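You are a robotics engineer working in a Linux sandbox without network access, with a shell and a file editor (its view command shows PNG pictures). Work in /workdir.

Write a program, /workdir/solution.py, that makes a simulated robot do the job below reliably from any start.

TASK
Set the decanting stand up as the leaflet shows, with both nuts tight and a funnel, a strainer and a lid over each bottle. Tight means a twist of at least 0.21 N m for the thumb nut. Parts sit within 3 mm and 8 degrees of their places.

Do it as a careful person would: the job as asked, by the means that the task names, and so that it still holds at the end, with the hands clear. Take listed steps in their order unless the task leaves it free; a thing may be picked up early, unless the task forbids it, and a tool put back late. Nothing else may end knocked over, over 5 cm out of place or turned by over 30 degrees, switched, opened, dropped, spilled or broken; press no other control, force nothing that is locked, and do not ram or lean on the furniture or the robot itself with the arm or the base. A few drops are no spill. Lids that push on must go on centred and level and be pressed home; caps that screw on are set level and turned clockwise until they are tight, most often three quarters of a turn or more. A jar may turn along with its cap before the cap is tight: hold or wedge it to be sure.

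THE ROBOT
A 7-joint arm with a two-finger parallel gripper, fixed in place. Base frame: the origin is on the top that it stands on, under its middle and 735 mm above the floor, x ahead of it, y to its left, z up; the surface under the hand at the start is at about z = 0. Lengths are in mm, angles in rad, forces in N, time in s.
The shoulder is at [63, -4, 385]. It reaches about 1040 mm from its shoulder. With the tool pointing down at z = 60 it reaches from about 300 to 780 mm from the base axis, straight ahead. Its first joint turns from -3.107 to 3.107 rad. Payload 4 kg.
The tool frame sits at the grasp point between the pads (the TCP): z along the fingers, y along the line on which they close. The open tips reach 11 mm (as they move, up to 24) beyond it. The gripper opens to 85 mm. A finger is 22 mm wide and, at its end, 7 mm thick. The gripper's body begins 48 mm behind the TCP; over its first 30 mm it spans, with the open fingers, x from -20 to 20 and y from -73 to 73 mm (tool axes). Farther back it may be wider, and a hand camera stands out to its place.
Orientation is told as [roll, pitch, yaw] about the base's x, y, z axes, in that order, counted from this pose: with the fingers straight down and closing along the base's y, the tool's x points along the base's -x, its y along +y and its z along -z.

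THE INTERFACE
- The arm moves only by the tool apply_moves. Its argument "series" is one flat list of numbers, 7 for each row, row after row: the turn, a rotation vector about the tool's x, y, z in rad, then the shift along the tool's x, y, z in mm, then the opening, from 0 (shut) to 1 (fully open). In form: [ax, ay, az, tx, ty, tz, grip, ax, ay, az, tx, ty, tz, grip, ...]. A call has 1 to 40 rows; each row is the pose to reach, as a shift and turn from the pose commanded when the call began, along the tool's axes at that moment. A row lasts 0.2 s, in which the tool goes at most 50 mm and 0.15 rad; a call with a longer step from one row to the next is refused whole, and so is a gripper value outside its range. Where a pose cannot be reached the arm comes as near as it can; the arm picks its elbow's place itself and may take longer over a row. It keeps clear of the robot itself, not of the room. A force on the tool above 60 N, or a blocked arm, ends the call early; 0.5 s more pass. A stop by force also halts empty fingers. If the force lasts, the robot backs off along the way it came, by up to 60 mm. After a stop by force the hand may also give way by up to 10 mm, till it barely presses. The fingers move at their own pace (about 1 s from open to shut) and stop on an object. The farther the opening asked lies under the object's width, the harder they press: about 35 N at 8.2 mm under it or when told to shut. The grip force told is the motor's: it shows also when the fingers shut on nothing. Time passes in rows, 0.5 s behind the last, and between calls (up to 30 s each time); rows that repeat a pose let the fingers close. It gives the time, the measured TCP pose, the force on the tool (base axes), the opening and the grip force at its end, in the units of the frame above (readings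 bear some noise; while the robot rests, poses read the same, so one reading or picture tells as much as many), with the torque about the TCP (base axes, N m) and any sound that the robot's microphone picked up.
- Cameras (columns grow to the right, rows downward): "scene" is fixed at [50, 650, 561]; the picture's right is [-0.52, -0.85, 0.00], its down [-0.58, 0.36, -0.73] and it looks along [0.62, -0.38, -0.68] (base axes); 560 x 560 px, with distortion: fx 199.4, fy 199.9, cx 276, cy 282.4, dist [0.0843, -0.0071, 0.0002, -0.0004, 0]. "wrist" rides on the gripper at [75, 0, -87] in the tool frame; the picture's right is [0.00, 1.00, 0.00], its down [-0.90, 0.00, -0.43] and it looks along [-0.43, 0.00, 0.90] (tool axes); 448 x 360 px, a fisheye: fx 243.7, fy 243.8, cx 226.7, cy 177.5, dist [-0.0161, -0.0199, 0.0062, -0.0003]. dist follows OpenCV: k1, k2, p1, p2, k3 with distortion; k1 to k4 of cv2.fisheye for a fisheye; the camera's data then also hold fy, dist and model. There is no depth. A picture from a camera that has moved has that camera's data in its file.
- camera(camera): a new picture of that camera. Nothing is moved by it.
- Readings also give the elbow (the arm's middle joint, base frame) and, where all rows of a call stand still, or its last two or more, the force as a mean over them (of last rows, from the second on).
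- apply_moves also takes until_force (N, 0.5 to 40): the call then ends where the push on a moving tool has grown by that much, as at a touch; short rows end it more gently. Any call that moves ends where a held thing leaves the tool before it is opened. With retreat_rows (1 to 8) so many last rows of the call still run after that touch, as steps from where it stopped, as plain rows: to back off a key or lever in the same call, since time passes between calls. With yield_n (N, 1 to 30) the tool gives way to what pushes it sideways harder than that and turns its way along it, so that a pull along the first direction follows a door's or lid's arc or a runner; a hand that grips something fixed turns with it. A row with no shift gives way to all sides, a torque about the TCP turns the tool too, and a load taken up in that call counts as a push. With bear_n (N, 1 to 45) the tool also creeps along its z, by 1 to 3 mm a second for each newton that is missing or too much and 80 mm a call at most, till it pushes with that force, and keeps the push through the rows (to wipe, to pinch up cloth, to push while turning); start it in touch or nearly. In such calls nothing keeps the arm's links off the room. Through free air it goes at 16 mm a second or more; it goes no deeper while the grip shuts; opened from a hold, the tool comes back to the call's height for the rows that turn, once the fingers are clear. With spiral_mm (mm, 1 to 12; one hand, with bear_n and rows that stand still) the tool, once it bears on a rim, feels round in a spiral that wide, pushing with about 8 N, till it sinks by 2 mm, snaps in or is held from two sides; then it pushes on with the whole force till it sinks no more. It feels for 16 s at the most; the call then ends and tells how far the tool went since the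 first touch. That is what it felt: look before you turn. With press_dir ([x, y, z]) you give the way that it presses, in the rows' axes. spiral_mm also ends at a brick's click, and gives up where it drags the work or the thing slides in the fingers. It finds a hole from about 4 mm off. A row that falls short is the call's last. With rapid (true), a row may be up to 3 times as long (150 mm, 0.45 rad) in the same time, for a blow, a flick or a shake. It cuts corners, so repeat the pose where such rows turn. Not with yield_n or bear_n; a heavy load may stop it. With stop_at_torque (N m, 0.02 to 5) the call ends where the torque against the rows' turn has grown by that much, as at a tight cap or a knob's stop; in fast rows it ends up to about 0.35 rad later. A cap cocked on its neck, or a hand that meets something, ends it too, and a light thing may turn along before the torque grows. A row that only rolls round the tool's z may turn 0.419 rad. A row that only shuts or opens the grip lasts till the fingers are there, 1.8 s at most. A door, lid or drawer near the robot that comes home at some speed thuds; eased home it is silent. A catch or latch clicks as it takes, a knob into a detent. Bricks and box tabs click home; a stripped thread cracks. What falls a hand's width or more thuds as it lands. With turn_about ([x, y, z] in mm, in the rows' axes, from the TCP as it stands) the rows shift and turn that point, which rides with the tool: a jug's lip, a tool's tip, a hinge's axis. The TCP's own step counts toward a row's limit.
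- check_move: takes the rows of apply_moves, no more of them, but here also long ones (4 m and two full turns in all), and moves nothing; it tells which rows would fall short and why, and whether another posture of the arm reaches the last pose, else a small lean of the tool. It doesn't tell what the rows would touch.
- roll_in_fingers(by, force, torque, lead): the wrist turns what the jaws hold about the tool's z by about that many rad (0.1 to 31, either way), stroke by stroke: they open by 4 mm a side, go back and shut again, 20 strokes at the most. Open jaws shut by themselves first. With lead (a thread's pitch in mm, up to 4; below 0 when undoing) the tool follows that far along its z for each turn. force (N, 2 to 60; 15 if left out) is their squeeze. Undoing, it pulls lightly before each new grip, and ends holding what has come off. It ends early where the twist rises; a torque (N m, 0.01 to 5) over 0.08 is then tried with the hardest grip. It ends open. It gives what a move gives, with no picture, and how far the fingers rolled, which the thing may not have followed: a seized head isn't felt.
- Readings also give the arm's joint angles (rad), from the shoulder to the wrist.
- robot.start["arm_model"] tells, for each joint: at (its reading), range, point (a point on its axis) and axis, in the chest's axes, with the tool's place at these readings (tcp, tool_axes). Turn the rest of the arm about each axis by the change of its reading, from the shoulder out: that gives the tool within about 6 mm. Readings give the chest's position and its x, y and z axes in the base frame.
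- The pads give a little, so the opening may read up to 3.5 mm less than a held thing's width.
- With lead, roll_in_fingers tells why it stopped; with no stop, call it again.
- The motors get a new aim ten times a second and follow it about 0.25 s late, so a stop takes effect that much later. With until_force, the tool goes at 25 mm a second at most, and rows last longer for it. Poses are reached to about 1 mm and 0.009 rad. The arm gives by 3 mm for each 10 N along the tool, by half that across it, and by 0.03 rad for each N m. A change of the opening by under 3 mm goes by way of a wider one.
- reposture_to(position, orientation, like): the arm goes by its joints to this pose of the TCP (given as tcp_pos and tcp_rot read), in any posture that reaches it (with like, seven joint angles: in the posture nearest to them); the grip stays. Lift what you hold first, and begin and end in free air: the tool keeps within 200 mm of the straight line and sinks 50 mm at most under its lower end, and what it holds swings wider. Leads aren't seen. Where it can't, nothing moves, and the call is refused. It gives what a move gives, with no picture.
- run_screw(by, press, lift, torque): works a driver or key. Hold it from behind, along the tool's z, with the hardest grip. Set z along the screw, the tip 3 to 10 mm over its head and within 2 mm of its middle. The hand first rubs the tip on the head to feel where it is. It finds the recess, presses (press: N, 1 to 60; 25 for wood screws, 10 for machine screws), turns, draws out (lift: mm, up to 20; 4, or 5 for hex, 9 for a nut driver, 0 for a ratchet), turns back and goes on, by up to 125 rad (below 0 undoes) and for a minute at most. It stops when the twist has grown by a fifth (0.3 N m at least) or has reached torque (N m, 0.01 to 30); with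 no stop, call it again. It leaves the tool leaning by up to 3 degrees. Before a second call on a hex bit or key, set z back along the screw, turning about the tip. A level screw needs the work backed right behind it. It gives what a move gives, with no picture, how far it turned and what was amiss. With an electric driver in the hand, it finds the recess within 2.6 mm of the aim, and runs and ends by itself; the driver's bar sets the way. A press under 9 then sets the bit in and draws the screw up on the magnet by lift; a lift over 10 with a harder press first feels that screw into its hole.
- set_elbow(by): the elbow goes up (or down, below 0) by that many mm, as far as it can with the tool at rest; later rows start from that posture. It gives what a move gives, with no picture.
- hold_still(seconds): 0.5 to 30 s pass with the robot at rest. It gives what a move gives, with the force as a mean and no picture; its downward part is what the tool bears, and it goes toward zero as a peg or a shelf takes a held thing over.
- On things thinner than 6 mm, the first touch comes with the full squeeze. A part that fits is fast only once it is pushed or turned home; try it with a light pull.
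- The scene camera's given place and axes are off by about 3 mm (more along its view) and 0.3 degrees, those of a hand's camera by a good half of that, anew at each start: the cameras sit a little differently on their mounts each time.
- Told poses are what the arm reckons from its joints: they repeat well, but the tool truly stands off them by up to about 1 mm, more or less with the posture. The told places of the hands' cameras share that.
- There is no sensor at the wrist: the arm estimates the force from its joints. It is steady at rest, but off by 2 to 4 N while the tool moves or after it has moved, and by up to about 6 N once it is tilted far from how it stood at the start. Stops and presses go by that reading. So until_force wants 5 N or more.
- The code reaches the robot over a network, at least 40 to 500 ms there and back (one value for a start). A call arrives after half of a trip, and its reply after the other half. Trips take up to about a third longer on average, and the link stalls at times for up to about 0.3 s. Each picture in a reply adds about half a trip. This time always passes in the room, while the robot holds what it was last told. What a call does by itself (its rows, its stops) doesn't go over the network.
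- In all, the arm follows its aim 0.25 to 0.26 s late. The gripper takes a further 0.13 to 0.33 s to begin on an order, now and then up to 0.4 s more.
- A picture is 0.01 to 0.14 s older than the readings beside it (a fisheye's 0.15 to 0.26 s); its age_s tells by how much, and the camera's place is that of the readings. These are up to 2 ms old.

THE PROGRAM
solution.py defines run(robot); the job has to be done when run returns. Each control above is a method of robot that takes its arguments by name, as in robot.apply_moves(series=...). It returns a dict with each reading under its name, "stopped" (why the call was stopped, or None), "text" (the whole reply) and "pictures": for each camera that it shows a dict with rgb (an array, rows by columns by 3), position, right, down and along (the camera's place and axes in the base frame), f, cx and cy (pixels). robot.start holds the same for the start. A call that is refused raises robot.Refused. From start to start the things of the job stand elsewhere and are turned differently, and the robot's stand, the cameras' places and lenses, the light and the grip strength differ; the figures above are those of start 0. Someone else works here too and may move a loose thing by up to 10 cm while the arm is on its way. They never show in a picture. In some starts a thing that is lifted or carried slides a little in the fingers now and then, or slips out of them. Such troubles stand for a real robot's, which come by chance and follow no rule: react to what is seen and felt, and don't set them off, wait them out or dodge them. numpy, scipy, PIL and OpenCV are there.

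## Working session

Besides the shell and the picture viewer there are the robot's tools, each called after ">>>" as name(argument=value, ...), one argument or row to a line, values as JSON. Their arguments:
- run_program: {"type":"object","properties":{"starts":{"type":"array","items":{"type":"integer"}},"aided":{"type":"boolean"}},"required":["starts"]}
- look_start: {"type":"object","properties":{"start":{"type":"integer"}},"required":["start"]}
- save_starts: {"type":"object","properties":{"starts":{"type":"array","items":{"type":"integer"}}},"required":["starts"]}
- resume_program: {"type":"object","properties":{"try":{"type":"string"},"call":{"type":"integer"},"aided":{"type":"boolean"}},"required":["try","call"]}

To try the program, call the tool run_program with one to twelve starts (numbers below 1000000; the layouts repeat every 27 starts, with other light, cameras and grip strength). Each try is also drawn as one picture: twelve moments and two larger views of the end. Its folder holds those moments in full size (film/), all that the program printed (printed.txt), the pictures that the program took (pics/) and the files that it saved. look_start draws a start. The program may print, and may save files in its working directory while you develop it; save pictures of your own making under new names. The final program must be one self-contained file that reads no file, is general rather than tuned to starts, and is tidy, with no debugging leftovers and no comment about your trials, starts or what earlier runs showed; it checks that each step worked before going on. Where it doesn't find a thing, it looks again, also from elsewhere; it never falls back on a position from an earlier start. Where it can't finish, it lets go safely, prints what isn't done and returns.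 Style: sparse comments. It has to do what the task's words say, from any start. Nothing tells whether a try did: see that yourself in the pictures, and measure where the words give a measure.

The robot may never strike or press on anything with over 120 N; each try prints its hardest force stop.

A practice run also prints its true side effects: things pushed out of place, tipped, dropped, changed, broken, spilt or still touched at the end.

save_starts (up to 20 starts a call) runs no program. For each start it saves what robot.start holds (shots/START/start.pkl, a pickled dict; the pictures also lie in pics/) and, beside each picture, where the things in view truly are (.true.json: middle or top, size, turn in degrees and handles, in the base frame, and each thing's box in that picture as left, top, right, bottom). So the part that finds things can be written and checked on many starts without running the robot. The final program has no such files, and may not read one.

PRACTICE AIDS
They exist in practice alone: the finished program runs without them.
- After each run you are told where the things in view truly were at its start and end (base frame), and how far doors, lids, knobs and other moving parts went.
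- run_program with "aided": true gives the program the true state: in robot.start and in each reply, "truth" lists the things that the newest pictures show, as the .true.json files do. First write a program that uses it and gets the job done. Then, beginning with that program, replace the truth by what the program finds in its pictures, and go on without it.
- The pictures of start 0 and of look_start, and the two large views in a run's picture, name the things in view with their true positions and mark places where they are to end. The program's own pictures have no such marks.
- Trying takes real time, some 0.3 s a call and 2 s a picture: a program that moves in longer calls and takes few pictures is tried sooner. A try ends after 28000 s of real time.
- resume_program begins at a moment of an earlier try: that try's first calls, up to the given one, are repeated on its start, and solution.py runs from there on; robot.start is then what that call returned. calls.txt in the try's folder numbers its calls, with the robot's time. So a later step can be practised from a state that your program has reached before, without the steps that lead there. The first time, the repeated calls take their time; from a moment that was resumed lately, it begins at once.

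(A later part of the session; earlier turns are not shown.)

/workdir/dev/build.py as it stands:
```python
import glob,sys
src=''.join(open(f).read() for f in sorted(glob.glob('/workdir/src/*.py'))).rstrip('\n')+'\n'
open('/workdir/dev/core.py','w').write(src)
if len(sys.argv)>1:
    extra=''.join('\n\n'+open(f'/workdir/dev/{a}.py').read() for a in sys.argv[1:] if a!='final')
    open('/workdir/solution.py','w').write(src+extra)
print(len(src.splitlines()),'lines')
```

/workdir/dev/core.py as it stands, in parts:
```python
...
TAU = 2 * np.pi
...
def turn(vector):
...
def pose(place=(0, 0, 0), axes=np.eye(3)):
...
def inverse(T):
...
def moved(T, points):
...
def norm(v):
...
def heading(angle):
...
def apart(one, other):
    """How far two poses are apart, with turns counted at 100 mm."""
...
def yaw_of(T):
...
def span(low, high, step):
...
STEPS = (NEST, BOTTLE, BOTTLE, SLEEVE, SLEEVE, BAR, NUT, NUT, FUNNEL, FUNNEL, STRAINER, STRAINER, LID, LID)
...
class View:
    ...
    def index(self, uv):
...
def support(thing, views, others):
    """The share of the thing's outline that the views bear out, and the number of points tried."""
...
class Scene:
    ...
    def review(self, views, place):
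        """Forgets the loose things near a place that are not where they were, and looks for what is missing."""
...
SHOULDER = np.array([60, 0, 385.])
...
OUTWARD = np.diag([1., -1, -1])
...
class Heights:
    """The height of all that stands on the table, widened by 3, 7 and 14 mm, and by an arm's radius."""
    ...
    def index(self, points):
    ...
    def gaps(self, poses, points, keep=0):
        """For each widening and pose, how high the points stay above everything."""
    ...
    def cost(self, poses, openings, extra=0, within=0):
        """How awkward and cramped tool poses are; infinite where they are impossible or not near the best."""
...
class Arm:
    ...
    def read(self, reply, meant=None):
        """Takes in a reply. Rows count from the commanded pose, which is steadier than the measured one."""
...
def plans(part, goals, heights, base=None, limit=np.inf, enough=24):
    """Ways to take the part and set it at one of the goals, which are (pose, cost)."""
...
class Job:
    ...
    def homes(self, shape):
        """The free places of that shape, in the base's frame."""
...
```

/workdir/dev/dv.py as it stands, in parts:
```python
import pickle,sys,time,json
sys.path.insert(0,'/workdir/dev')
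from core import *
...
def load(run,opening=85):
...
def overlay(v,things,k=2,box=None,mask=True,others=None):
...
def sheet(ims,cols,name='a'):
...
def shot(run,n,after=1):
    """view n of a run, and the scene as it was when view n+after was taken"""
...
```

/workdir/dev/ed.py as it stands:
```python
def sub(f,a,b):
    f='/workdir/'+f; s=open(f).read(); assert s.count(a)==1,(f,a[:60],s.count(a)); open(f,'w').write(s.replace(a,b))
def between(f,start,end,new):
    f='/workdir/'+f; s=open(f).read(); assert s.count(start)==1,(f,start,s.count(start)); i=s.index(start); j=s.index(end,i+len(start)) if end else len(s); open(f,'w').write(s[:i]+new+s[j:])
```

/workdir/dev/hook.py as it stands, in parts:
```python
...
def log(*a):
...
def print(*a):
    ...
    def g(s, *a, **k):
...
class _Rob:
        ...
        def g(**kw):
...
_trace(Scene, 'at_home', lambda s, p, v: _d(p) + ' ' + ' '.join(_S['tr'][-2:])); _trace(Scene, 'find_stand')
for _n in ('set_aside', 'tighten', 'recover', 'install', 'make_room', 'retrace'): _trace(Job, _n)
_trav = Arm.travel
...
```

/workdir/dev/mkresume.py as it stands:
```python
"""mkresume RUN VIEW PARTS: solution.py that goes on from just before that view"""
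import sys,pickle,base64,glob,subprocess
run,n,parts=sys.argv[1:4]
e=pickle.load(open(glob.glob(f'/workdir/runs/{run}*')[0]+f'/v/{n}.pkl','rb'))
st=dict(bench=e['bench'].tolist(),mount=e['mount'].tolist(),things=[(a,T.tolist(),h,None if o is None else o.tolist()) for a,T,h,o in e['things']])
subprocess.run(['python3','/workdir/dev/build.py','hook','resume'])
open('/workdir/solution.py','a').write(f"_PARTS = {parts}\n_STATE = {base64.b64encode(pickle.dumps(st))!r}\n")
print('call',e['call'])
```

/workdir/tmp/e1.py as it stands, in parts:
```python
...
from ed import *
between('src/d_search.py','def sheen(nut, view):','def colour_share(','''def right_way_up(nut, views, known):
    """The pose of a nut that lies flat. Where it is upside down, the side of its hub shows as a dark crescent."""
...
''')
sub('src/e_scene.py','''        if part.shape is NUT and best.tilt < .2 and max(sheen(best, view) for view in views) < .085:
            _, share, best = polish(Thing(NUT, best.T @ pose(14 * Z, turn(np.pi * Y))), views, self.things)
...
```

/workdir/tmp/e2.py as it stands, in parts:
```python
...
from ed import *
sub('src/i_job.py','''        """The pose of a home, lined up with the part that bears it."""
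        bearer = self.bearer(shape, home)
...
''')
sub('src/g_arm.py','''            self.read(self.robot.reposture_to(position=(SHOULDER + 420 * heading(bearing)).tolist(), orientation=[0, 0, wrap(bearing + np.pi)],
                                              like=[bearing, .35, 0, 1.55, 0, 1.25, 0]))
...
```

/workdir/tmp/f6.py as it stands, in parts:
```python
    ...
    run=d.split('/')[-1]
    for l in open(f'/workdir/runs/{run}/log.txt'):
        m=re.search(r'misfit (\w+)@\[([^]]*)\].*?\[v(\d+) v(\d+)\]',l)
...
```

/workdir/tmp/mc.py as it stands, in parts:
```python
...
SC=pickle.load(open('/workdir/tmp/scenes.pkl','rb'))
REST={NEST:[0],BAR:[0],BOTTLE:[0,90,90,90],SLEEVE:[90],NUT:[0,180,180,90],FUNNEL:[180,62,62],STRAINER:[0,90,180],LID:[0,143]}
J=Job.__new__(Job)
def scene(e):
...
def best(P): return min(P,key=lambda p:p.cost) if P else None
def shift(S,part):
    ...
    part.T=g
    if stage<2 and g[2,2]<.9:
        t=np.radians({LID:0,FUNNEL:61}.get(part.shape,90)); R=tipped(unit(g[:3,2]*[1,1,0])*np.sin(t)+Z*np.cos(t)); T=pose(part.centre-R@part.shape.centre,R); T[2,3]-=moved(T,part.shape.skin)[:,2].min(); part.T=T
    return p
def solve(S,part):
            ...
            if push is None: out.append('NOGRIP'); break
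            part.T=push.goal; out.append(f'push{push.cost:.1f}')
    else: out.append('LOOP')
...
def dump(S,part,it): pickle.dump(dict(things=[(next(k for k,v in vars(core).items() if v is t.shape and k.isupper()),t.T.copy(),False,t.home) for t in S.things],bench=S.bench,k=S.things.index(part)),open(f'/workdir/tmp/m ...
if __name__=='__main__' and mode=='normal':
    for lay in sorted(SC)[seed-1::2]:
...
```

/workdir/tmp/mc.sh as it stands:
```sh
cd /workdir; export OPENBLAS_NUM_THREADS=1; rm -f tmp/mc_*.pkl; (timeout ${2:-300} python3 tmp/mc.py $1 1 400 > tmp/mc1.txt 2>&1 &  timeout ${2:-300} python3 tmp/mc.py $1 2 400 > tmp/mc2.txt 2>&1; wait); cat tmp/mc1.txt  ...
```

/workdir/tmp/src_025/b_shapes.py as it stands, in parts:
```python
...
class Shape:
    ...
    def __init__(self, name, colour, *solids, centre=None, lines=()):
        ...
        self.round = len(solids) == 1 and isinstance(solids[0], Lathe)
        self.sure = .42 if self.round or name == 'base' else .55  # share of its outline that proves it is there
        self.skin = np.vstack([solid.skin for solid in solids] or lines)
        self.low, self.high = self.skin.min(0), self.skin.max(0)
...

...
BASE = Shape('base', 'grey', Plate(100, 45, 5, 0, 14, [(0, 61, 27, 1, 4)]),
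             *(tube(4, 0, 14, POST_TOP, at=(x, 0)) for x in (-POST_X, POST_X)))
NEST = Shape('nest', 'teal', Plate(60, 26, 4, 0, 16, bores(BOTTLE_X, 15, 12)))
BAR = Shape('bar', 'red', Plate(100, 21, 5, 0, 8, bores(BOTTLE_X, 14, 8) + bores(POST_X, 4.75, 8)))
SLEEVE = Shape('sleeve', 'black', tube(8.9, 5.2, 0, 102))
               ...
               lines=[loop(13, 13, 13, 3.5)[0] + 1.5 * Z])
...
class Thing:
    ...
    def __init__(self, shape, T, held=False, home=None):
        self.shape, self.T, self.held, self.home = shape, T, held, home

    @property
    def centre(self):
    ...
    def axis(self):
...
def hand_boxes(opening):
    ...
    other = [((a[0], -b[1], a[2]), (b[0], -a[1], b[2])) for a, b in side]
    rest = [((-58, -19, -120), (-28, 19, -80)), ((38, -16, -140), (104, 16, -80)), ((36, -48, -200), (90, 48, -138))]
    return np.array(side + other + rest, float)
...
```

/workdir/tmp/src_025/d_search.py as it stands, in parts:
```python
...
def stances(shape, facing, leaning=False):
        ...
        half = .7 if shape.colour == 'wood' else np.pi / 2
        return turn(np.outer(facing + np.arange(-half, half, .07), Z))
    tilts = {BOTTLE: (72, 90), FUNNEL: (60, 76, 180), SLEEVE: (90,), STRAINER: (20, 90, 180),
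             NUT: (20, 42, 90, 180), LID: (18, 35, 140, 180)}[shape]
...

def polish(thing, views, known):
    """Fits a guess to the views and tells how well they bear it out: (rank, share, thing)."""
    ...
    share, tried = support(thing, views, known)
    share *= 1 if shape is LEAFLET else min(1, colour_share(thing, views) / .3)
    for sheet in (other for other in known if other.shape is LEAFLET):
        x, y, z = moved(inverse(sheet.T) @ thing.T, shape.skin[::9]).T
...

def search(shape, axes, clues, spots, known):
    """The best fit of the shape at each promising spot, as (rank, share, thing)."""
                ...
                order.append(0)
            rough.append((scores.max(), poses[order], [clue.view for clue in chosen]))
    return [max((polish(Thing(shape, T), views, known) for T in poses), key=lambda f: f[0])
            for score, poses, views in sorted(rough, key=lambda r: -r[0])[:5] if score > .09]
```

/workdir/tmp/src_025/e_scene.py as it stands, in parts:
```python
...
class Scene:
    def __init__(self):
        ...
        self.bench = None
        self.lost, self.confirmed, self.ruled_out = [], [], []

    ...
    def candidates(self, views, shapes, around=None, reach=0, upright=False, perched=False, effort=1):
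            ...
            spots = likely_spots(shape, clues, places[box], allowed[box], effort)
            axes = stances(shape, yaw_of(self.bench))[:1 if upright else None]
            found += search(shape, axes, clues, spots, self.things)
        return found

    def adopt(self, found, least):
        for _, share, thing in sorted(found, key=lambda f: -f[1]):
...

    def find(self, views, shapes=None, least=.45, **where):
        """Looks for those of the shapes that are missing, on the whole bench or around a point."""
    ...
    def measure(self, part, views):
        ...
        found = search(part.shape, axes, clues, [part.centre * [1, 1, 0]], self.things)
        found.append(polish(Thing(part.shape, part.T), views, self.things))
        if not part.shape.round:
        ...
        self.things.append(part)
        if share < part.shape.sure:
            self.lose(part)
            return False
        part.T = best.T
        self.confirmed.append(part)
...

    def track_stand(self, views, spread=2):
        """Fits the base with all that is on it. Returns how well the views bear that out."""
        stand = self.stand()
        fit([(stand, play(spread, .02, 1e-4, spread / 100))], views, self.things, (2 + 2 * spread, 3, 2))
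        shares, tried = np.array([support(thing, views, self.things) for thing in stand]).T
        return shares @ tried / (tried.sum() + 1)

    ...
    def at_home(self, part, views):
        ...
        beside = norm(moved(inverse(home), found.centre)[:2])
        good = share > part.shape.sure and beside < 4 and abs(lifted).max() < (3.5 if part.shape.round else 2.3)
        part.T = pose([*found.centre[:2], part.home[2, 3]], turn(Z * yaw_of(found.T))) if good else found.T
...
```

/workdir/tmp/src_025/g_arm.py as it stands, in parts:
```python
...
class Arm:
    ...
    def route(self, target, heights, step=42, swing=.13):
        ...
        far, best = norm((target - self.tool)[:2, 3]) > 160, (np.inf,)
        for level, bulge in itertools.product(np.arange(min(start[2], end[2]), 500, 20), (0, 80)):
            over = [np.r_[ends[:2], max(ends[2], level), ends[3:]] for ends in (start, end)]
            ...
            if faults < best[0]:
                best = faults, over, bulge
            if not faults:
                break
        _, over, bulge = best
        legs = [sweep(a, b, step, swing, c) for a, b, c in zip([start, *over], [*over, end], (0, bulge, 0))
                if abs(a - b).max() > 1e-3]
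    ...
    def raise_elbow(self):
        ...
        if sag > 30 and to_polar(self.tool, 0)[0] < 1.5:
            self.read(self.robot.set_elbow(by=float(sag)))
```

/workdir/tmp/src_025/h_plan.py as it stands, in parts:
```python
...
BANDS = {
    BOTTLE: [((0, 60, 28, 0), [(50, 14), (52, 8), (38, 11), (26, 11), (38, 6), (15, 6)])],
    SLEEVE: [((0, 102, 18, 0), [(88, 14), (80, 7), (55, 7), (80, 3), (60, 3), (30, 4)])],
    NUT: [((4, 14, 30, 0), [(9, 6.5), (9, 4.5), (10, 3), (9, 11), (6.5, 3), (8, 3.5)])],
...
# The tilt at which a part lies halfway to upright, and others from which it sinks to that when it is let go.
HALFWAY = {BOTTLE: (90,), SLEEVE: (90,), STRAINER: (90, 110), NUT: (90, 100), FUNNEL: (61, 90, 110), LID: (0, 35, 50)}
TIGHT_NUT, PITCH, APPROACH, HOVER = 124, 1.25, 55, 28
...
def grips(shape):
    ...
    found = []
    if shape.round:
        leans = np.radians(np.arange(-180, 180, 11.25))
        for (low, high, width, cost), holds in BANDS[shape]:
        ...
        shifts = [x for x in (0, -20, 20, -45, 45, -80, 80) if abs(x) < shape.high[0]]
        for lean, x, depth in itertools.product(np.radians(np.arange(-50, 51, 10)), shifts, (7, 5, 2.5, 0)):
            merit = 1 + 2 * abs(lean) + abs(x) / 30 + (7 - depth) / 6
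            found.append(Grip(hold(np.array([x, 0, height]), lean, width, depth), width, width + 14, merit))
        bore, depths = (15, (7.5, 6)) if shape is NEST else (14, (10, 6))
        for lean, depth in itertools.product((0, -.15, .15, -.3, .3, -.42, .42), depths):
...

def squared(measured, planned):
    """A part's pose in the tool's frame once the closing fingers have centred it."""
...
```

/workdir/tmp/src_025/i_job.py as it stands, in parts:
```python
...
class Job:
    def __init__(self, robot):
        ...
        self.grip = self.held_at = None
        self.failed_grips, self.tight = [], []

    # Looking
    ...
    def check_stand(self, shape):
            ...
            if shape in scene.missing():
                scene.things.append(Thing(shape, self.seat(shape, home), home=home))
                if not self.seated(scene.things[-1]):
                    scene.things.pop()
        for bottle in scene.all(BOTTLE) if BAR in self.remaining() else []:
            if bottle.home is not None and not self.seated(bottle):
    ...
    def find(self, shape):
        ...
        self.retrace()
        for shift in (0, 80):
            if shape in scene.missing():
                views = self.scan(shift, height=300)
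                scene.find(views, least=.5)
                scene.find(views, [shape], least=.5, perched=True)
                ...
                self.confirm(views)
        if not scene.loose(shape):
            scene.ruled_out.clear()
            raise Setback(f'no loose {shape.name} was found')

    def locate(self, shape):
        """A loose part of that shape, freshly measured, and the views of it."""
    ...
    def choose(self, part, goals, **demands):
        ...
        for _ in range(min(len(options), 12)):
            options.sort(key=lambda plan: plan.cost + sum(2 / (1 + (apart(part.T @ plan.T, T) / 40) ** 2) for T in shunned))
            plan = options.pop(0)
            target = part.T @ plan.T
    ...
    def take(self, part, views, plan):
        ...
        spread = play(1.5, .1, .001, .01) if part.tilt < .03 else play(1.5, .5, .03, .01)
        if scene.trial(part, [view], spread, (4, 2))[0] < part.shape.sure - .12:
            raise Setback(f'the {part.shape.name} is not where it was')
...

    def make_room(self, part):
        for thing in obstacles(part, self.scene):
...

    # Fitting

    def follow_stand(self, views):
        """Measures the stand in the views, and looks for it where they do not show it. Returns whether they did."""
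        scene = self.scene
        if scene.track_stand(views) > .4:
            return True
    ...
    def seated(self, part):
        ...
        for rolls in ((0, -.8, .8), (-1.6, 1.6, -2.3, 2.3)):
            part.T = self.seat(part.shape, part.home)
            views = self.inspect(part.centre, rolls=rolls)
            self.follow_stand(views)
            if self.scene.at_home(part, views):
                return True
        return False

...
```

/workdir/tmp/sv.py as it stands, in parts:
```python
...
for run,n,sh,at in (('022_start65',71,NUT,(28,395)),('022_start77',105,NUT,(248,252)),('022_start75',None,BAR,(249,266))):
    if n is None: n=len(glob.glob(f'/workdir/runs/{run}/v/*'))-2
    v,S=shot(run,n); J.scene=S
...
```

```bash
cd /workdir && cat > tmp/e3.py <<'EOF'
import sys; sys.path.insert(0,'/workdir/dev')
from ed import *
# shapes
sub('src/b_shapes.py','''        self.sure = .42 if self.round or name == 'base' else .55  # share of its outline that proves it is there
''','')
sub('src/b_shapes.py','''        self.shape, self.T, self.held, self.home = shape, T, held, home
''','''        self.shape, self.T, self.held, self.home = shape, T, held, home
        self.sure = .42 if shape.round or shape is BASE else .55  # share of its outline that proves it is there
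''')
sub('src/b_shapes.py','((38, -16, -140), (104, 16, -80))','((36, -19, -140), (104, 19, -79))')
# search
sub('src/d_search.py','''        return turn(np.outer(facing + np.arange(-half, half, .07), Z))
''','''        flat = turn(np.outer(facing + np.arange(-half, half, .07), Z))
        leans = [sign * lean for lean in (.3 * X, .65 * X, np.pi / 2 * X, .2 * Y, .5 * Y) for sign in (-1, 1)]
        return np.concatenate([flat] + [flat @ turn(lean) for lean in leans * (leaning and shape in (NEST, BAR))])
''')
sub('src/d_search.py','''def polish(thing, views, known):''','''def propped(thing, known):
    """False for a long part that leans with nothing to lean on."""
    if thing.shape not in (BOTTLE, SLEEVE, NEST, BAR) or not .15 < abs(thing.axis[2]) < .98:
        return True
    skin = moved(thing.T, thing.shape.skin[::9])
    props = np.vstack([moved(other.T, other.shape.skin[::3]) for other in known if not other.held])
    props = props[norm(props - thing.centre) < thing.shape.radius + 8]
    return (norm(skin[skin[:, 2] > skin[:, 2].min() + 5, None] - props) < 8).any()


def polish(thing, views, known):''')
sub('src/d_search.py','''    share *= 1 if shape is LEAFLET else min(1, colour_share(thing, views) / .3)
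''','''    share *= 1 if shape is LEAFLET else min(1, colour_share(thing, views) / .3) * (1 if propped(thing, known) else .7)
''')
sub('src/d_search.py','def search(shape, axes, clues, spots, known):','def search(shape, axes, clues, spots, known, most=5):')
sub('src/d_search.py','''            rough.append((scores.max(), poses[order], [clue.view for clue in chosen]))
''','''            poses = poses[order]
            if shape is NEST:
                poses = np.concatenate([poses, poses @ pose(16 * Z, turn(np.pi * X))])
            rough.append((scores.max(), poses, [clue.view for clue in chosen]))
''')
sub('src/d_search.py','key=lambda r: -r[0])[:5] if','key=lambda r: -r[0])[:most] if')
# scene
sub('src/e_scene.py','self.lost, self.confirmed, self.ruled_out = [], [], []','self.lost, self.confirmed, self.ruled_out, self.doubts = [], [], [], []')
sub('src/e_scene.py','''            axes = stances(shape, yaw_of(self.bench))[:1 if upright else None]
            found += search(shape, axes, clues, spots, self.things)
''','''            axes = stances(shape, yaw_of(self.bench), leaning=effort > 1)[:1 if upright else None]
            found += search(shape, axes, clues, spots, self.things, 4 + effort)
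''')
sub('src/e_scene.py','''        if share < part.shape.sure:
            self.lose(part)
            return False
''','''        if share < part.sure:
            best.sure = share - .08
            self.doubts += [best] * bool(share > .28)
            self.lose(part)
            return False
''')
sub('src/e_scene.py','''    def track_stand(self''','''    def fall_back(self, shape):
        """Takes the best of the finds that close views did not quite bear out."""
        doubts = [doubt for doubt in self.doubts if doubt.shape is shape and not self.clashes(doubt)]
        if doubts and shape in self.missing():
            self.things.append(max(doubts, key=lambda doubt: doubt.sure))
            self.doubts.remove(self.things[-1])

    def track_stand(self''')
between('src/e_scene.py','    def adopt(self, found, least):','    def find(self, views','''    def clashes(self, thing):
        return any(overlap(thing, other) for other in self.things if other.shape is not LEAFLET and not other.held
                   and (other.shape.colour == 'wood') == (thing.shape.colour == 'wood'))

    def adopt(self, found, least):
        for _, share, thing in sorted(found, key=lambda f: -f[1]):
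            refuted = any(other.shape is thing.shape and norm(other.centre - thing.centre) < 30 for other in self.ruled_out)
            if share > max(least, .56 * refuted) and thing.shape in self.missing() and self.on_bench(thing.centre):
                if not self.clashes(thing):
                    self.things.append(thing)

''')
sub('src/e_scene.py','good = share > part.shape.sure and','good = share > part.sure and')
sub('src/i_job.py','< part.shape.sure - .12','< part.sure - .12')
# arm
sub('src/g_arm.py','500, 20), (0, 80)):','500, 20), (0, 80, -120)):')
sub('src/g_arm.py','''                best = faults, over, bulge
''','''                best = faults, over, bulge, gaps[0].min()
''')
sub('src/g_arm.py','''        _, over, bulge = best
''','''        _, over, bulge, gap = best
        if gap < -500 < self.clearance(self.tool[None], heights)[0][0, 0]:
            raise Setback('the way is too near the wall')
''')
sub('src/g_arm.py','set_elbow(by=float(sag))','set_elbow(by=float(min(sag, 400)))')
# plans
sub('src/h_plan.py','''    BOTTLE: [((0, 60, 28, 0), [(50, 14), (52, 8), (38, 11), (26, 11), (38, 6), (15, 6)])],
''','''    BOTTLE: [((0, 60, 28, 0), [(50, 14), (52, 8), (38, 11), (26, 11), (38, 6), (15, 6), (30, 3.5)]),
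             ((67, 80, 18, 3), [(77, 6), (77, 3.5)])],
''')
sub('src/h_plan.py','FUNNEL: (61, 90, 110), LID: (0, 35, 50)}','FUNNEL: (61, 90, 110), LID: (0, 35, 50),\n           NEST: (90,)}')
sub('src/h_plan.py','''        for lean, x, depth in itertools.product(np.radians(np.arange(-50, 51, 10)), shifts, (7, 5, 2.5, 0)):
            merit = 1 + 2 * abs(lean) + abs(x) / 30 + (7 - depth) / 6
            found.append(Grip(hold(np.array([x, 0, height]), lean, width, depth), width, width + 14, merit))
''','''        leans = np.radians(np.arange(-180, 180, 10) if shape is NEST else np.arange(-50, 51, 10))
        for lean, x, depth in itertools.product(leans, shifts, (7, 5, 2.5, 0)):
            T = hold(np.array([x, 0, height]), lean, width, depth)
            if abs(lean) < .9 or clear_of_own(shape, T, width):
                found.append(Grip(T, width, width + 14, 1 + 2 * abs(lean) + abs(x) / 30 + (7 - depth) / 6))
        for lean, x, yaw in itertools.product(leans[abs(leans) < 1.3], shifts[:5], (0, np.pi)) if shape is NEST else ():
            T = pose(height * Z, turn(np.pi / 2 * X)) @ hold(np.array([x, 0, 18]), lean, 2 * height, 7, yaw)
            if clear_of_own(shape, T, 2 * height):
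                found.append(Grip(T, 2 * height, 2 * height + 18, 5 + abs(lean) + abs(x) / 45))
''')
sub('src/h_plan.py','''    if shape.round:
        goals, tilts = []''','''    if shape in HALFWAY:
        goals, tilts = []''')
sub('src/h_plan.py','''def squared(measured, planned):''','''def pushes(part, scene):
    """Ways to push a part into the open with the shut fingers, best first: the tool's first pose and its stroke."""
    heights, with_part = Heights(scene, [part]), Heights(scene)
    skin, found = moved(part.T, part.shape.skin[::2]), []
    rolls = part.shape.round and .3 < part.tilt < 2.8
    leans = turn(np.vstack([0 * Z] + [lean * heading(np.arange(8) * TAU / 8) for lean in (.25, .5, .8)]))

    def crowding(shift, level):
        return np.mean(skin[:, 2] + 2 < heights.levels[level][heights.index(skin + shift)])

    for angle, length in itertools.product(np.arange(32) * TAU / 32, (35, 70)):
        way = heading(angle)
        goal = part.centre + length * way
        if max(crowding(s * way, 0) for s in span(0, length, 4)) < crowding(0, 0) + .02 and scene.on_bench(goal + 20 * way):
            near = heights.levels[2][heights.index(goal + 50 * heading(span(0, TAU, .2)))]
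            merit = 15 * crowding(length * way, 2) + near.mean() / 10 + abs(norm((goal - SHOULDER)[:2]) - 480) / 100
            found.append((merit + rolls * 2 * abs(np.cross(way, part.axis)[2]), angle, length))
    for _, angle, length in sorted(found):
        way, starts = heading(angle), []
        along, across, _ = ((skin - part.centre) @ turn(Z * angle)).T
        for height, roll in itertools.product(span(skin[:, 2].min() + 4, skin[:, 2].max() - 5, 6)[:4], range(4)):
            back = along[(abs(across) < 12) & (skin[:, 2] > height)].min(initial=0) - (12 if roll % 2 else 16)
            axes = leans @ turn(Z * (angle + roll * TAU / 4)) @ OUTWARD
            starts.append(pose((part.centre + back * way) * [1, 1, 0] + height * Z - tip_reach(0) * axes[:, :, 2], axes))
        starts = np.concatenate(starts)
        costs = with_part.cost(starts, [0], starts[:, 2, 3] / 8, within=4)
        for s in span(0, length + 5, 12)[1:]:
            fit = np.isfinite(costs)
            costs[fit] += heights.cost(pose(s * way) @ starts[fit], [0], within=np.inf) / 4
        if np.isfinite(costs.min()):
            yield starts[costs.argmin()], (length + 5) * way


def squared(measured, planned):''')
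# job
sub('src/i_job.py','''        self.failed_grips, self.tight = [], []
''','''        self.failed_grips, self.tight, self.searches = [], [], itertools.cycle((0, 80, 40, 120))
''')
sub('src/i_job.py','''        for shift in (0, 80):
            if shape in scene.missing():
                views = self.scan(shift, height=300)
''','''        for _ in range(2):
            if shape in scene.missing():
                views = self.scan(next(self.searches), height=300)
''')
sub('src/i_job.py','''        if not scene.loose(shape):
            scene.ruled_out.clear()
''','''        if not scene.loose(shape):
            scene.fall_back(shape)
        if not scene.loose(shape):
            scene.ruled_out.clear()
''')
sub('src/i_job.py','''                scene.things.append(Thing(shape, self.seat(shape, home), home=home))
                if not self.seated(scene.things[-1]):
                    scene.things.pop()
''','''                guess = Thing(shape, self.seat(shape, home), home=home)
                scene.things += [guess] * self.seated(guess)
''')
sub('src/i_job.py','''            part.T = self.seat(part.shape, part.home)
            views = self.inspect(part.centre, rolls=rolls)
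            self.follow_stand(views)
            if self.scene.at_home(part, views):
''','''            part.T = self.seat(part.shape, part.home)
            views = self.inspect(part.centre, rolls=rolls)
            self.follow_stand(views, part)
            part.T = self.seat(part.shape, part.home)
            if self.scene.at_home(part, views):
''')
sub('src/i_job.py','''    def follow_stand(self, views):''','''    def follow_stand(self, views, doubted=None):''')
sub('src/i_job.py','if scene.track_stand(views) > .4:','if scene.track_stand(views, doubted=doubted) > .4:')
sub('src/e_scene.py','''    def track_stand(self, views, spread=2):
        """Fits the base with all that is on it. Returns how well the views bear that out."""''','''    def track_stand(self, views, spread=2, doubted=None):
        """Fits the base with all that is on it. Returns how well the views bear that out, but for a doubted part."""''')
sub('src/e_scene.py','for thing in stand]).T\n','for thing in stand if thing is not doubted]).T\n')
sub('src/i_job.py','''            options.sort(key=lambda plan: plan.cost + sum(2 / (1 + (apart(part.T @ plan.T, T) / 40) ** 2) for T in shunned))
''','''            options.sort(key=lambda plan: plan.cost + sum(6 / (1 + apart(part.T @ plan.T, T) / 10) for T in shunned))
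''')
between('src/i_job.py','    def make_room(self, part):','    # Fitting','''    def push(self, part):
        """Pushes a part out of a tight place. Returns whether there was a way to."""
        arm, heights = self.arm, Heights(self.scene)
        for start, stroke in itertools.islice(pushes(part, self.scene), 12):
            above = start @ pose(-APPROACH * Z)
            if all(apart(start, T) > 15 for T in self.failed_grips) and arm.can_reach([above, start, pose(stroke) @ start], heights):
                self.failed_grips.append(start)
                arm.travel(above, heights)
                arm.open_to(0)
                arm.go(start @ pose(-28 * Z))
                if not arm.go(start, 3, until_force=8):
                    arm.go(pose(stroke) @ start, 3, until_force=8)
                self.scene.lose(part, part.centre + arm.tool[:3, 3] - start[:3, 3])
                self.scene.ruled_out.clear()
                arm.go(arm.tool @ pose(-APPROACH * Z), 14)
                arm.open_to(85)
                return True
        return False

    def make_room(self, part):
        for thing in obstacles(part, self.scene):
            views = self.inspect(thing.centre)
            if not self.scene.measure(thing, views) or self.shift(thing, views):
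                return
        if not self.push(part):
            self.scene.lose(part)
            raise Setback(f'there is no way to grip the {part.shape.name}')

''')
sub('dev/hook.py',"'make_room', 'retrace')","'make_room', 'retrace', 'push')")
EOF
python3 tmp/e3.py && python3 dev/build.py && cat > tmp/p1.py <<'EOF'
import sys; sys.path.insert(0,'/workdir/dev')
from dv import *
sys.argv=['','x','1','1']; sys.path.insert(0,'/workdir/tmp'); import mc
for run,n,sh,at in [('025_start112',54,BOTTLE,(399,257)),('025_start124',80,BOTTLE,(525,236)),('025_start117',140,NUT,(160,276)),('025_start118',118,NUT,(450,370))]:
    v,S=shot(run,n,0); part=min(S.loose(sh),key=lambda t:norm(t.centre[:2]-at)); t=time.time()
    P=list(itertools.islice(pushes(part,S),3)); print(run,part.centre,[(s[:3,3],s[:3,2],d) for s,d in P],round(time.time()-t,1))
    mc.J.scene=S; t=time.time(); p=mc.shift(S,part); print('   shift',p and (p.cost,p.grip.width,p.grip.T[:3,3]),round(time.time()-t,1))
EOF
OPENBLAS_NUM_THREADS=1 python3 tmp/p1.py
```

```text
1865 lines
025_start112 [399.35 256.86  14.2 ] [(array([399.35, 320.51,  39.74]), array([-0.  , -0.48, -0.88]), array([ -0., -40.,   0.])), (array([418.68, 305.39,  39.74]), array([-0.34,  0.34, -0.88]), array([-14.63, -73.56,   0.  ])), (array([401.04, 321.14,  35.44]), array([-0.51, -0.51, -0.7 ]), array([  7.8 , -39.23,   0.  ]))] 0.3
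   shift (np.float64(6.928259867885011), 18, array([19.35,  0.  , 86.45])) 1.8
025_start124 [525.33 235.44  14.72] [(array([507.78, 292.02,  32.5 ]), array([-0.17, -0.17, -0.97]), array([ 28.7 , -69.29,   0.  ])), (array([507.78, 292.02,  32.5 ]), array([-0.17, -0.17, -0.97]), array([ 15.31, -36.96,   0.  ])), (array([495.65, 296.92,  35.99]), array([-0.  , -0.72, -0.7 ]), array([ 22.22, -33.26,   0.  ]))] 0.3
   shift (np.float64(6.438629301820653), 28, array([-20.38,   0.  ,  35.2 ])) 1.7
025_start117 [161.22 276.66  13.4 ] [(array([149.14, 314.89,  36.  ]), array([ 0.51, -0.51, -0.7 ]), array([ -0., -40.,   0.]))] 0.3
   shift None 14.9
025_start118 [441.93 369.6   14.93] [] 0.3
   shift None 16.3
```

```bash
cd /workdir && python3 - <<'EOF'
import sys; sys.path.insert(0,'/workdir/dev')
from ed import *
sub('src/h_plan.py','''            fit = np.isfinite(costs)
            costs[fit] += heights.cost(pose(s * way) @ starts[fit], [0], within=np.inf) / 4
''','''            clear = np.isfinite(costs)
            costs[clear] += heights.cost(pose(s * way) @ starts[clear], [0], within=np.inf) / 4
''')
EOF
python3 dev/build.py; cat > tmp/r1.py <<'EOF'
import sys,glob,re; sys.path.insert(0,'/workdir/dev')
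from dv import *
def retrace(run,call,shape,true,show=None):
    N=len(glob.glob(f'/workdir/runs/{run}/v/*'))
    n=next(k for k in range(N) if pickle.load(open(f'/workdir/runs/{run}/v/{k}.pkl','rb'))['call']>call)
    V=[shot(run,n+k,0)[0] for k in (0,1)]; S=shot(run,n,0)[1]
    place=np.array(re.search(rf'c{call} t\d+\] lose \w+@\[[^]]*\] \[([^]]*)\]',open(f'/workdir/runs/{run}/log.txt').read()).group(1).split(),float)*[1,1,0]
    before=list(S.things); t=time.time(); st=0
    S.review(V,place)
    if shape in S.missing(): st=1; S.find(V,[shape],around=place,reach=280,least=.5,perched=True)
    if shape in S.missing(): st=2; S.find(V,[shape],around=place,reach=280,effort=4)
    new=[x for x in S.things if x not in before]
    print(run,n,'stage',st,'true',true,[(x.shape.name,x.centre,round(np.degrees(x.tilt)),round(support(x,V,S.things)[0],2)) for x in new],round(time.time()-t))
    return [overlay(v,new,1.5,(np.array(true,float),80),False,S.things) for v in V]
if __name__=='__main__':
    ims=[]
    for a in [('025_start114',56,NEST,(150,326,15)),('025_start115',65,NEST,(311,358,22)),('025_start121',54,NEST,(297,189,18)),('025_start110',140,BOTTLE,(374,434,14)),('025_start113',237,BOTTLE,(369,478,36)),('025_start124',109,BOTTLE,(525,236,14))]:
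        ims+=retrace(*a)
    sheet(ims,6)
EOF
OPENBLAS_NUM_THREADS=1 python3 tmp/r1.py
```

```text
1865 lines
025_start114 23 stage 0 true (150, 326, 15) [('nest', array([149.83, 327.03,  13.54]), 167, np.float64(0.81))] 3
025_start115 22 stage 0 true (311, 358, 22) [('funnel', array([308.26, 437.91,  17.  ]), 71, np.float64(0.67)), ('nest', array([309.97, 357.77,  21.14]), 168, np.float64(0.46))] 4
025_start121 22 stage 0 true (297, 189, 18) [('nest', array([290.41, 198.44,  16.88]), 167, np.float64(0.81))] 3
025_start110 52 stage 0 true (374, 434, 14) [('bottle', array([375.17, 436.82,  13.8 ]), 90, np.float64(0.49))] 2
025_start113 73 stage 2 true (369, 478, 36) [('bottle', array([369.53, 478.47,  37.76]), 45, np.float64(0.52))] 16
025_start124 36 stage 2 true (525, 236, 14) [] 17
```

View /workdir/tmp/a.png

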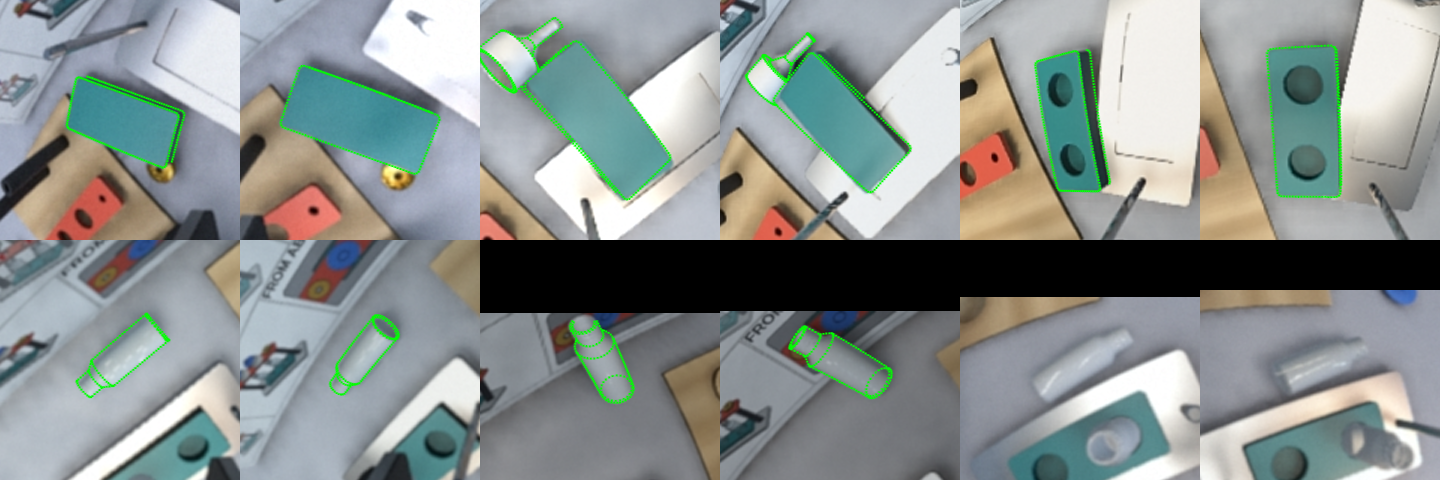

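```bash
cd /workdir && python3 - <<'EOF'
import sys; sys.path.insert(0,'/workdir/dev')
from ed import *
sub('src/d_search.py','''            poses = poses[order]
            if shape is NEST:
                poses = np.concatenate([poses, poses @ pose(16 * Z, turn(np.pi * X))])
            rough.append((scores.max(), poses, [clue.view for clue in chosen]))
''','''            rough.append((scores.max(), poses[order], [clue.view for clue in chosen]))
''')
sub('src/d_search.py','''    return [max((polish(Thing(shape, T), views, known) for T in poses), key=lambda f: f[0])
            for score, poses, views in sorted(rough, key=lambda r: -r[0])[:most] if score > .09]''','''    rough.sort(key=lambda r: -r[0])
    return [best_fit(shape, poses, views, known) for score, poses, views in rough[:most] if score > .09]''')
sub('src/d_search.py','def search(shape','''def best_fit(shape, poses, views, known):
    """The best of the guesses, polished. A nest looks much the same upside down, so it is tried both ways."""
    fits = sorted((polish(Thing(shape, T), views, known) for T in poses), key=lambda f: f[0])
    for _ in range(2 * (shape is NEST)):
        fits.append(polish(Thing(shape, fits[-1][2].T @ pose(16 * Z, turn(np.pi * X))), views, known))
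    return max(fits, key=lambda f: f[0])


def search(shape''')
EOF
python3 dev/build.py; cat > tmp/r2.py <<'EOF'
import sys,glob,re; sys.path.insert(0,'/workdir/dev'); sys.path.insert(0,'/workdir/tmp')
from r1 import *
sys.argv=['','x','1','1']; import mc
ims=[]
for a in [('025_start114',56,NEST,(150,326,15)),('025_start115',65,NEST,(311,358,22)),('025_start121',54,NEST,(297,189,18))]:
    ims+=retrace(*a)
for run,n,c in [('025_start115',24,(311,358,22)),('025_start115',40,(311,358,22)),('025_start121',24,(290,198,17))]:
    V=[shot(run,n+k,0)[0] for k in (0,1)]; S=shot(run,n,0)[1]; part=S.loose(NEST)[0]; t=time.time(); r=S.measure(part,V)
    print(run,n,r,part.centre,np.degrees(part.tilt),support(part,V,S.things)[0],time.time()-t); ims+=[overlay(v,[part],1.5,(np.array(c,float),80),False,S.things) for v in V]
    mc.J.scene=S; t=time.time(); print(mc.solve(S,part),time.time()-t)
sheet(ims,6)
EOF
OPENBLAS_NUM_THREADS=1 python3 tmp/r2.py
```

```text
1870 lines
025_start114 23 stage 0 true (150, 326, 15) [('nest', array([150.02, 327.09,  14.13]), 166, np.float64(0.79))] 3
025_start115 22 stage 1 true (311, 358, 22) [('funnel', array([308.26, 437.91,  17.  ]), 71, np.float64(0.67)), ('nest', array([311.24, 357.71,  21.67]), 179, np.float64(0.81))] 5
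025_start121 22 stage 0 true (297, 189, 18) [('nest', array([290.35, 198.29,  16.89]), 13, np.float64(0.83))] 2
025_start115 24 False [311.23 357.71  21.67] 0.7438841594177943 0.4639473905815007 2.079437255859375
['fit3.1'] 1.0019071102142334
025_start115 40 True [310.69 357.3   21.09] 179.53719046760486 0.7871474719599454 2.280540704727173
['shift18.7T90', 'fit6.2'] 10.235698461532593
025_start121 24 True [290.26 197.71  16.85] 13.51038837813111 0.8489082029052596 2.0952532291412354
['fit2.6'] 0.4796736240386963
```

View /workdir/tmp/a.png

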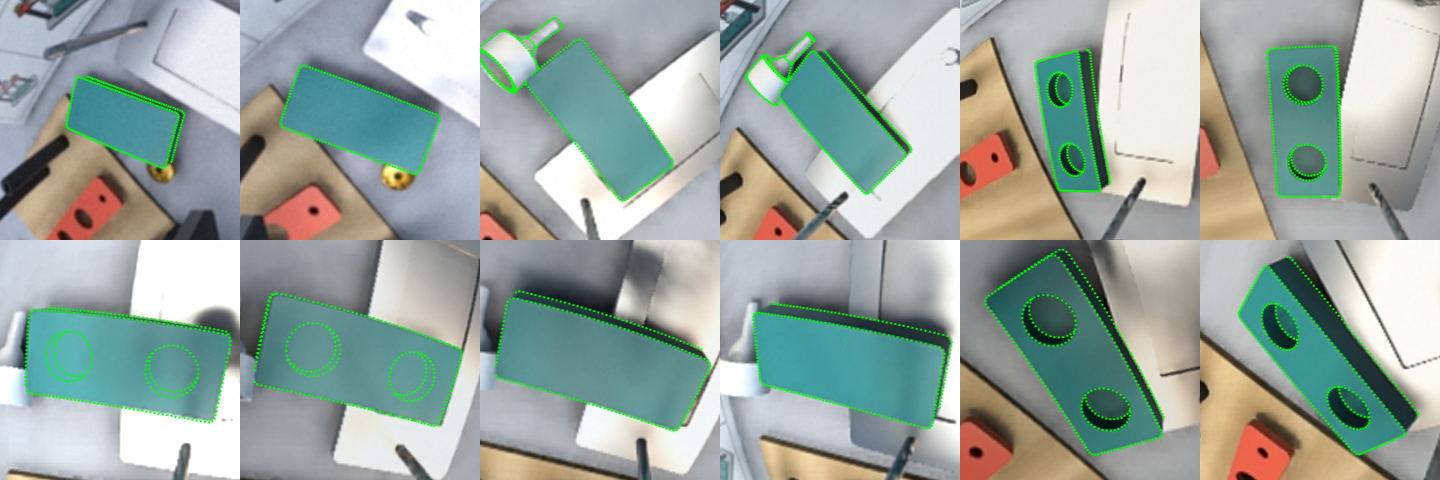

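```bash
cd /workdir && python3 - <<'EOF'
import sys; sys.path.insert(0,'/workdir/dev')
from ed import *
sub('src/e_scene.py','found.append(polish(Thing(part.shape, part.T), views, self.things))','found.append(best_fit(part.shape, [part.T], views, self.things))')
sub('tmp/mc.py','if stage<2 and g[2,2]<.9:','if stage<2 and g[2,2]<.9 and part.shape.round:')
sub('tmp/mc.py','REST={NEST:[0]','REST={NEST:[0,180,180]')
sub('tmp/mc.py',"part.T=push.goal; out.append(f'push{push.cost:.1f}')","part.T=pose(push[1]*(1-5/norm(push[1])))@part.T; out.append(f'push{norm(push[1]):.0f}')")
EOF
python3 dev/build.py; export OPENBLAS_NUM_THREADS=1; nproc; tail -12 tmp/mc.py; cat tmp/mc.sh; (python3 tmp/mc.py normal 1 1 > tmp/m1.txt & python3 tmp/mc.py normal 2 1 > tmp/m2.txt; wait); cat tmp/m1.txt tmp/m2.txt | cut -c1-170 | grep -vE "^ok +[0-9]+ *$"
```

```text
1870 lines
2
        for _ in range(70):
            if not ok(pose(d)@T): break
            T=pose(d)@T
        if tilt==90:
            for w in rng.choice([-1,1])*np.full(30,.04):
                T2=pose(moved(T,sh.centre)+d*1.5,turn(Z*w))@pose(-moved(T,sh.centre))@T
                if ok(T2): T=T2
    part.T=T; S0=copy.deepcopy(T); keep=[t.T for t in S.things]; out=solve(S,part); good=out[-1].startswith('fit')
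    if not good:
        for t,K in zip(S.things,keep): t.T=K
        dump(S,part,it)
    print('ok ' if good else 'BAD',f'{seed}_{it}',lay,sh.name,tilt,moved(S0,sh.centre).round(),'base',moved(inverse(base.T),moved(S0,sh.centre))[:2].round(),' '.join(out),flush=True)
cd /workdir; export OPENBLAS_NUM_THREADS=1; rm -f tmp/mc_*.pkl; (timeout ${2:-300} python3 tmp/mc.py $1 1 400 > tmp/mc1.txt 2>&1 &  timeout ${2:-300} python3 tmp/mc.py $1 2 400 > tmp/mc2.txt 2>&1; wait); cat tmp/mc1.txt tmp/mc2.txt | awk '{k=$4" "$5; n[k]++; if($1=="BAD")b[k]++} END{for(k in n) print k,n[k],b[k]+0}' | sort | tr '\n' ';'; echo; grep -h BAD tmp/mc[12].txt | sed -E 's/ +/ /g' | cut -c4-150; tail -1 tmp/mc1.txt
ok  2 strainer:shift0.9T0,fit0.8
ok  6 bottle:shift4.8T0,fit0.6 nut:shift15.3T90,fit3.8
ok  9 bottle:fit7.7 strainer:shift0.9T0,fit0.8
ok  15 bottle:shift9.1T90,fit4.4 strainer:shift1.0T0,fit0.4
ok  17 strainer:shift1.2T0,fit0.6
ok  19 bottle:fit6.2 strainer:shift1.8T0,fit0.6
ok  23 strainer:shift0.8T0,fit1.0
ok  3 strainer:shift1.0T0,fit0.9
ok  5 bottle:shift7.2T0,fit0.4
ok  10 nut:shift17.2T90,fit5.1
ok  12 nest:shift3.2T0,fit3.0 bottle:shift7.3T90,fit4.4 strainer:shift1.3T0,fit0.6
ok  14 nest:shift2.9T0,fit3.3
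ok  20 strainer:shift1.5T0,fit0.6
ok  22 strainer:shift1.0T0,fit1.2
ok  24 bottle:shift7.5T90,shift2.9T0,fit0.7
ok  26 strainer:shift1.5T0,fit0.6
```

```bash
cd /workdir && export OPENBLAS_NUM_THREADS=1; cat > tmp/c1.py <<'EOF'
import sys; sys.path.insert(0,'/workdir/dev'); sys.path.insert(0,'/workdir/tmp')
from dv import *
old=sys.argv[1]=='old'
sys.argv=['','x','1','1']; import mc
if old:
    hb=core.hand_boxes
    def hb2(o):
        b=hb(o); b[9]=((38,-16,-140),(104,16,-80)); return b
    core.hand_boxes=hb2
for lay in (6,10):
    S=mc.scene(mc.SC[lay])
    for sh in STEPS[:6]: mc.seat(S,S.loose(sh)[0])
    part=min(S.loose(NUT),key=lambda t:norm(t.centre-S.all(BASE)[0].centre)); T=part.T
    p=mc.best(plans(part,[(mc.J.seat(NUT,h),0) for h in mc.J.homes(NUT)],Heights(S,[part]),S.all(BASE)[0],30))
    print(lay,part.centre,moved(inverse(S.all(BASE)[0].T),part.centre),p and (p.cost,p.grip.cost,(part.T@p.T)[:3,2]),mc.solve(S,part))
EOF
python3 tmp/c1.py old; python3 tmp/c1.py new; grep -h "take nut" runs/020_start10/log.txt runs/021_start33/log.txt | cut -c1-150
```

```text
6 [145.64 264.81   6.98] [ -16.26 -120.25    7.02] (np.float64(1.4031454710597717), np.float64(0.0), array([ 0.,  0., -1.])) ['fit1.4']
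10 [435.9   89.73   6.99] [-138.19  -18.48    7.2 ] (np.float64(3.9893551754776553), np.float64(2.2447639117628393), array([ 0.13, -0.36, -0.92])) ['fit4.0']
6 [145.64 264.81   6.98] [ -16.26 -120.25    7.02] (np.float64(1.4051175938703153), np.float64(0.0), array([ 0.,  0., -1.])) ['fit1.4']
10 [435.9   89.73   6.99] [-138.19  -18.48    7.2 ] (np.float64(3.9893551754776553), np.float64(2.2447639117628393), array([ 0.13, -0.36, -0.92])) ['fit4.0']
[ 501 c226 t435] take nut@[436.7  90.    7.1] [v61 v62] [[[411.6  35.9 131. ]t0 0] [[299.5 -83.9 131. ]t0 0]] -> True tool [433.5  97.2  53.8]t22 o29.
[ 793 c275 t725] take nut@[295.9 346.4   7. ] [v71 v72] [[[299.5 -84.  131. ]t0 0]] -> True tool [295.7 346.4  50.1]t0 o27.5 lean0 q[0.949, 0.866, -0.
[ 878 c227 t511] take nut@[145.9 265.1   6.9] [v62 v63] plan1.4 -> None tool [145.4 264.7  50.5]t0 o29.5 lean0 q[1.314, 0.815, 0.089, 2.419, 0.656, -0
[1381 c272 t805] take nut@[-204.5  322.9    7.1] [v71 v72] plan1.0 -> None tool [-204.3  323.    51.2]t0 o29.5 lean0 q[1.908, 0.948, -0.508, 1.946, 0.
```

```bash
cd /workdir && sh tmp/mc.sh drop 500
```

```text
bar 0 10 0;bottle 0 12 0;bottle 90 7 0;funnel 180 4 0;funnel 62 6 0;lid 0 10 0;lid 143 17 1;nest 0 5 0;nest 180 2 0;nut 0 9 0;nut 180 12 0;nut 90 10 0;sleeve 90 17 0;strainer 0 5 0;strainer 180 7 0;strainer 90 6 0;
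 1_8 6 lid 143 [285. 391. 13.] base [-77. 58.] NOGRIP
ok  1_76 18 nest 0 [288. 129.   8.] base [ -57. -197.] fit3.6
```

```bash
cd /workdir && python3 dev/mkresume.py 025_start114 23 1
```

```text
1870 lines
call 60
```

>>> resume_program(
  try="025_start114",
  call=60,
  aided=true,
)

```text
start 114: the program ran to its end; ended at 315 s after 101 calls; force stops 0; side effects: none; picture: runs/026_start114/film.png
truly, at the start (base frame, mm): steel stand base middle [263.0, 297.0, 70.0], turned 113.0 degrees; bottle nest middle [-92.0, 383.0, 16.0], turned 101.0 degrees; funnel bar middle [-15.0, 285.0, 21.0], turned 0.0 degrees; spacer sleeve middle [60.0, 362.0, 59.0], turned 0.0 degrees; open frosted bottle middle [586.0, 436.0, 14.0], turned -172.0 degrees; cup funnel middle [570.0, 106.0, 31.0], turned 62.0 degrees; strainer cup middle [355.0, 67.0, 15.0], turned 17.0 degrees; dust lid middle [185.0, 124.0, 11.0], turned -57.0 degrees; spacer sleeve middle [0.0, 362.0, 59.0], turned 0.0 degrees; open frosted bottle middle [666.0, 209.0, 40.0], turned 146.0 degrees; cup funnel middle [520.0, 236.0, 39.0], turned -107.0 degrees; strainer cup middle [399.0, 377.0, 23.0], turned -119.0 degrees; dust lid middle [675.0, 334.0, 11.0], turned 3.0 degrees; thumb nut middle [146.0, 265.0, 7.0], turned -59.0 degrees; decanting stand leaflet middle [224.0, 520.0, 133.0], turned 0.0 degrees; first decanting stand parts board middle [-15.0, 280.0, 12.0], turned 0.0 degrees
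truly, at the end (base frame, mm): steel stand base middle [263.0, 297.0, 70.0], turned 113.0 degrees; bottle nest middle [263.0, 297.0, 18.0], turned -67.0 degrees; funnel bar middle [-15.0, 285.0, 21.0], turned 0.0 degrees; spacer sleeve middle [60.0, 362.0, 59.0], turned 0.0 degrees; open frosted bottle middle [586.0, 436.0, 14.0], turned -172.0 degrees; cup funnel middle [570.0, 106.0, 31.0], turned 62.0 degrees; strainer cup middle [355.0, 67.0, 15.0], turned 17.0 degrees; dust lid middle [185.0, 124.0, 11.0], turned -57.0 degrees; spacer sleeve middle [0.0, 362.0, 59.0], turned 0.0 degrees; open frosted bottle middle [666.0, 209.0, 40.0], turned 146.0 degrees; cup funnel middle [520.0, 236.0, 39.0], turned -107.0 degrees; strainer cup middle [399.0, 377.0, 23.0], turned -119.0 degrees; dust lid middle [675.0, 334.0, 11.0], turned 3.0 degrees; thumb nut middle [-204.0, 323.0, 7.0], turned -144.0 degrees; thumb nut middle [146.0, 265.0, 7.0], turned -59.0 degrees; decanting stand leaflet middle [224.0, 520.0, 133.0], turned 0.0 degrees
Not done: tighten a nut, tighten a nut.
```

```bash
cd /workdir && cat > tmp/lg.sh <<'EOF'
grep -vE "${3:-track_stand|PRINT|recover}" /workdir/runs/$1/log.txt | sed -E 's/^\[ *[0-9]+ (c[0-9]+) t[0-9]+\]/\1/; s/ q\[.*//; s/  +/ /g' | sed -n "${2:-1,40}p" | cut -c1-${4:-140}
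EOF
sh tmp/lg.sh 026_start114; python3 dev/mkresume.py 025_start117 139 1
```

```text
c2 hold_still None [327.9, 227.7, 209.3] F [0.4, 1.3, 0.2]
c28 measure nest@[149.9 326.7 14.8]T163 [v11 v12] -> True nest@[150. 326.4 14.6]T164 0.86
c31 set_elbow None [141.8, 375.3, 84.7] F [0.8, -0.7, 0.2]
c37 take nest@[150. 326.4 14.6]T164 [v11 v12] plan28.4 -> None tool [129.6 367.2 56.9]t17 o52.0 lean180
c38 weigh_up v14 -> None [-45.7 -0.1 10. ]t0 0.61 [-0.6 -0.1 -0. ]
c41 weigh_up v15 -> None [-45.7 -0.2 10.1]t0 0.82 [-0.6 -0.2 0.1]
c46 set_aside -> None 
c50 measure nest@[480. 0. 60.]T90 [v16 v17] -> True nest@[480. -2.4 59.5]T90 0.84
c53 set_elbow None [480.0, 62.6, 97.0] F [2.3, -0.6, 1.8]
c59 take nest@[480. -2.4 59.5]T90 [v16 v17] plan6.5 -> None tool [479.4 15.7 94.7]t61 o52.0 lean30
c60 weigh_up v19 -> None [-4.2 0.2 27.4]t30 0.74 [-0.1 0.2 0. ]
c63 set_elbow None [599.9, -29.7, 56.0] F [1.6, 1.2, 0.0]
c64 weigh_up v20 -> None [-4.1 -0.1 27.4]t29 0.74 [-0. -0.1 0. ]
c69 set_aside -> None 
c73 measure nest@[600. -20. 8.] [v21 v22] -> True nest@[600.1 -20. 7.2] 0.84
c81 take nest@[600.1 -20. 7.2] [v21 v22] plan3.6 -> None tool [606.5 -19.8 55.6]t24 o42.8 lean24
c84 weigh_up v24 -> None [ 5.9 0.3 31. ]t24 0.78 [-0.7 0.3 0.1]
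c87 weigh_up v25 -> None [ 5.9 0.2 31.3]t24 0.77 [-0.7 0.2 0.3]
c89 feel_in [268.8 299.4 40.9]t24 4 2.00 -> True nest -0.3 err [ 0.4 -0.4 0.2]
c96 set_elbow None [200.2, 176.8, 138.2] F [0.7, -1.9, 0.4]
c98 set_elbow None [189.6, 296.5, 137.8] F [1.1, -0.3, -0.1]
c99 at_home nest@[262.8 297.3 18. ] [v26 v27] -> True nest@[263.1 297.7 18. ] 0.84[ 0.3 0.5 -0.3] 0.84[ 0.3 0.4 -0.7]
c99 install nest -> None 
c100 END cpu 33 MB 593
1870 lines
call 639
```

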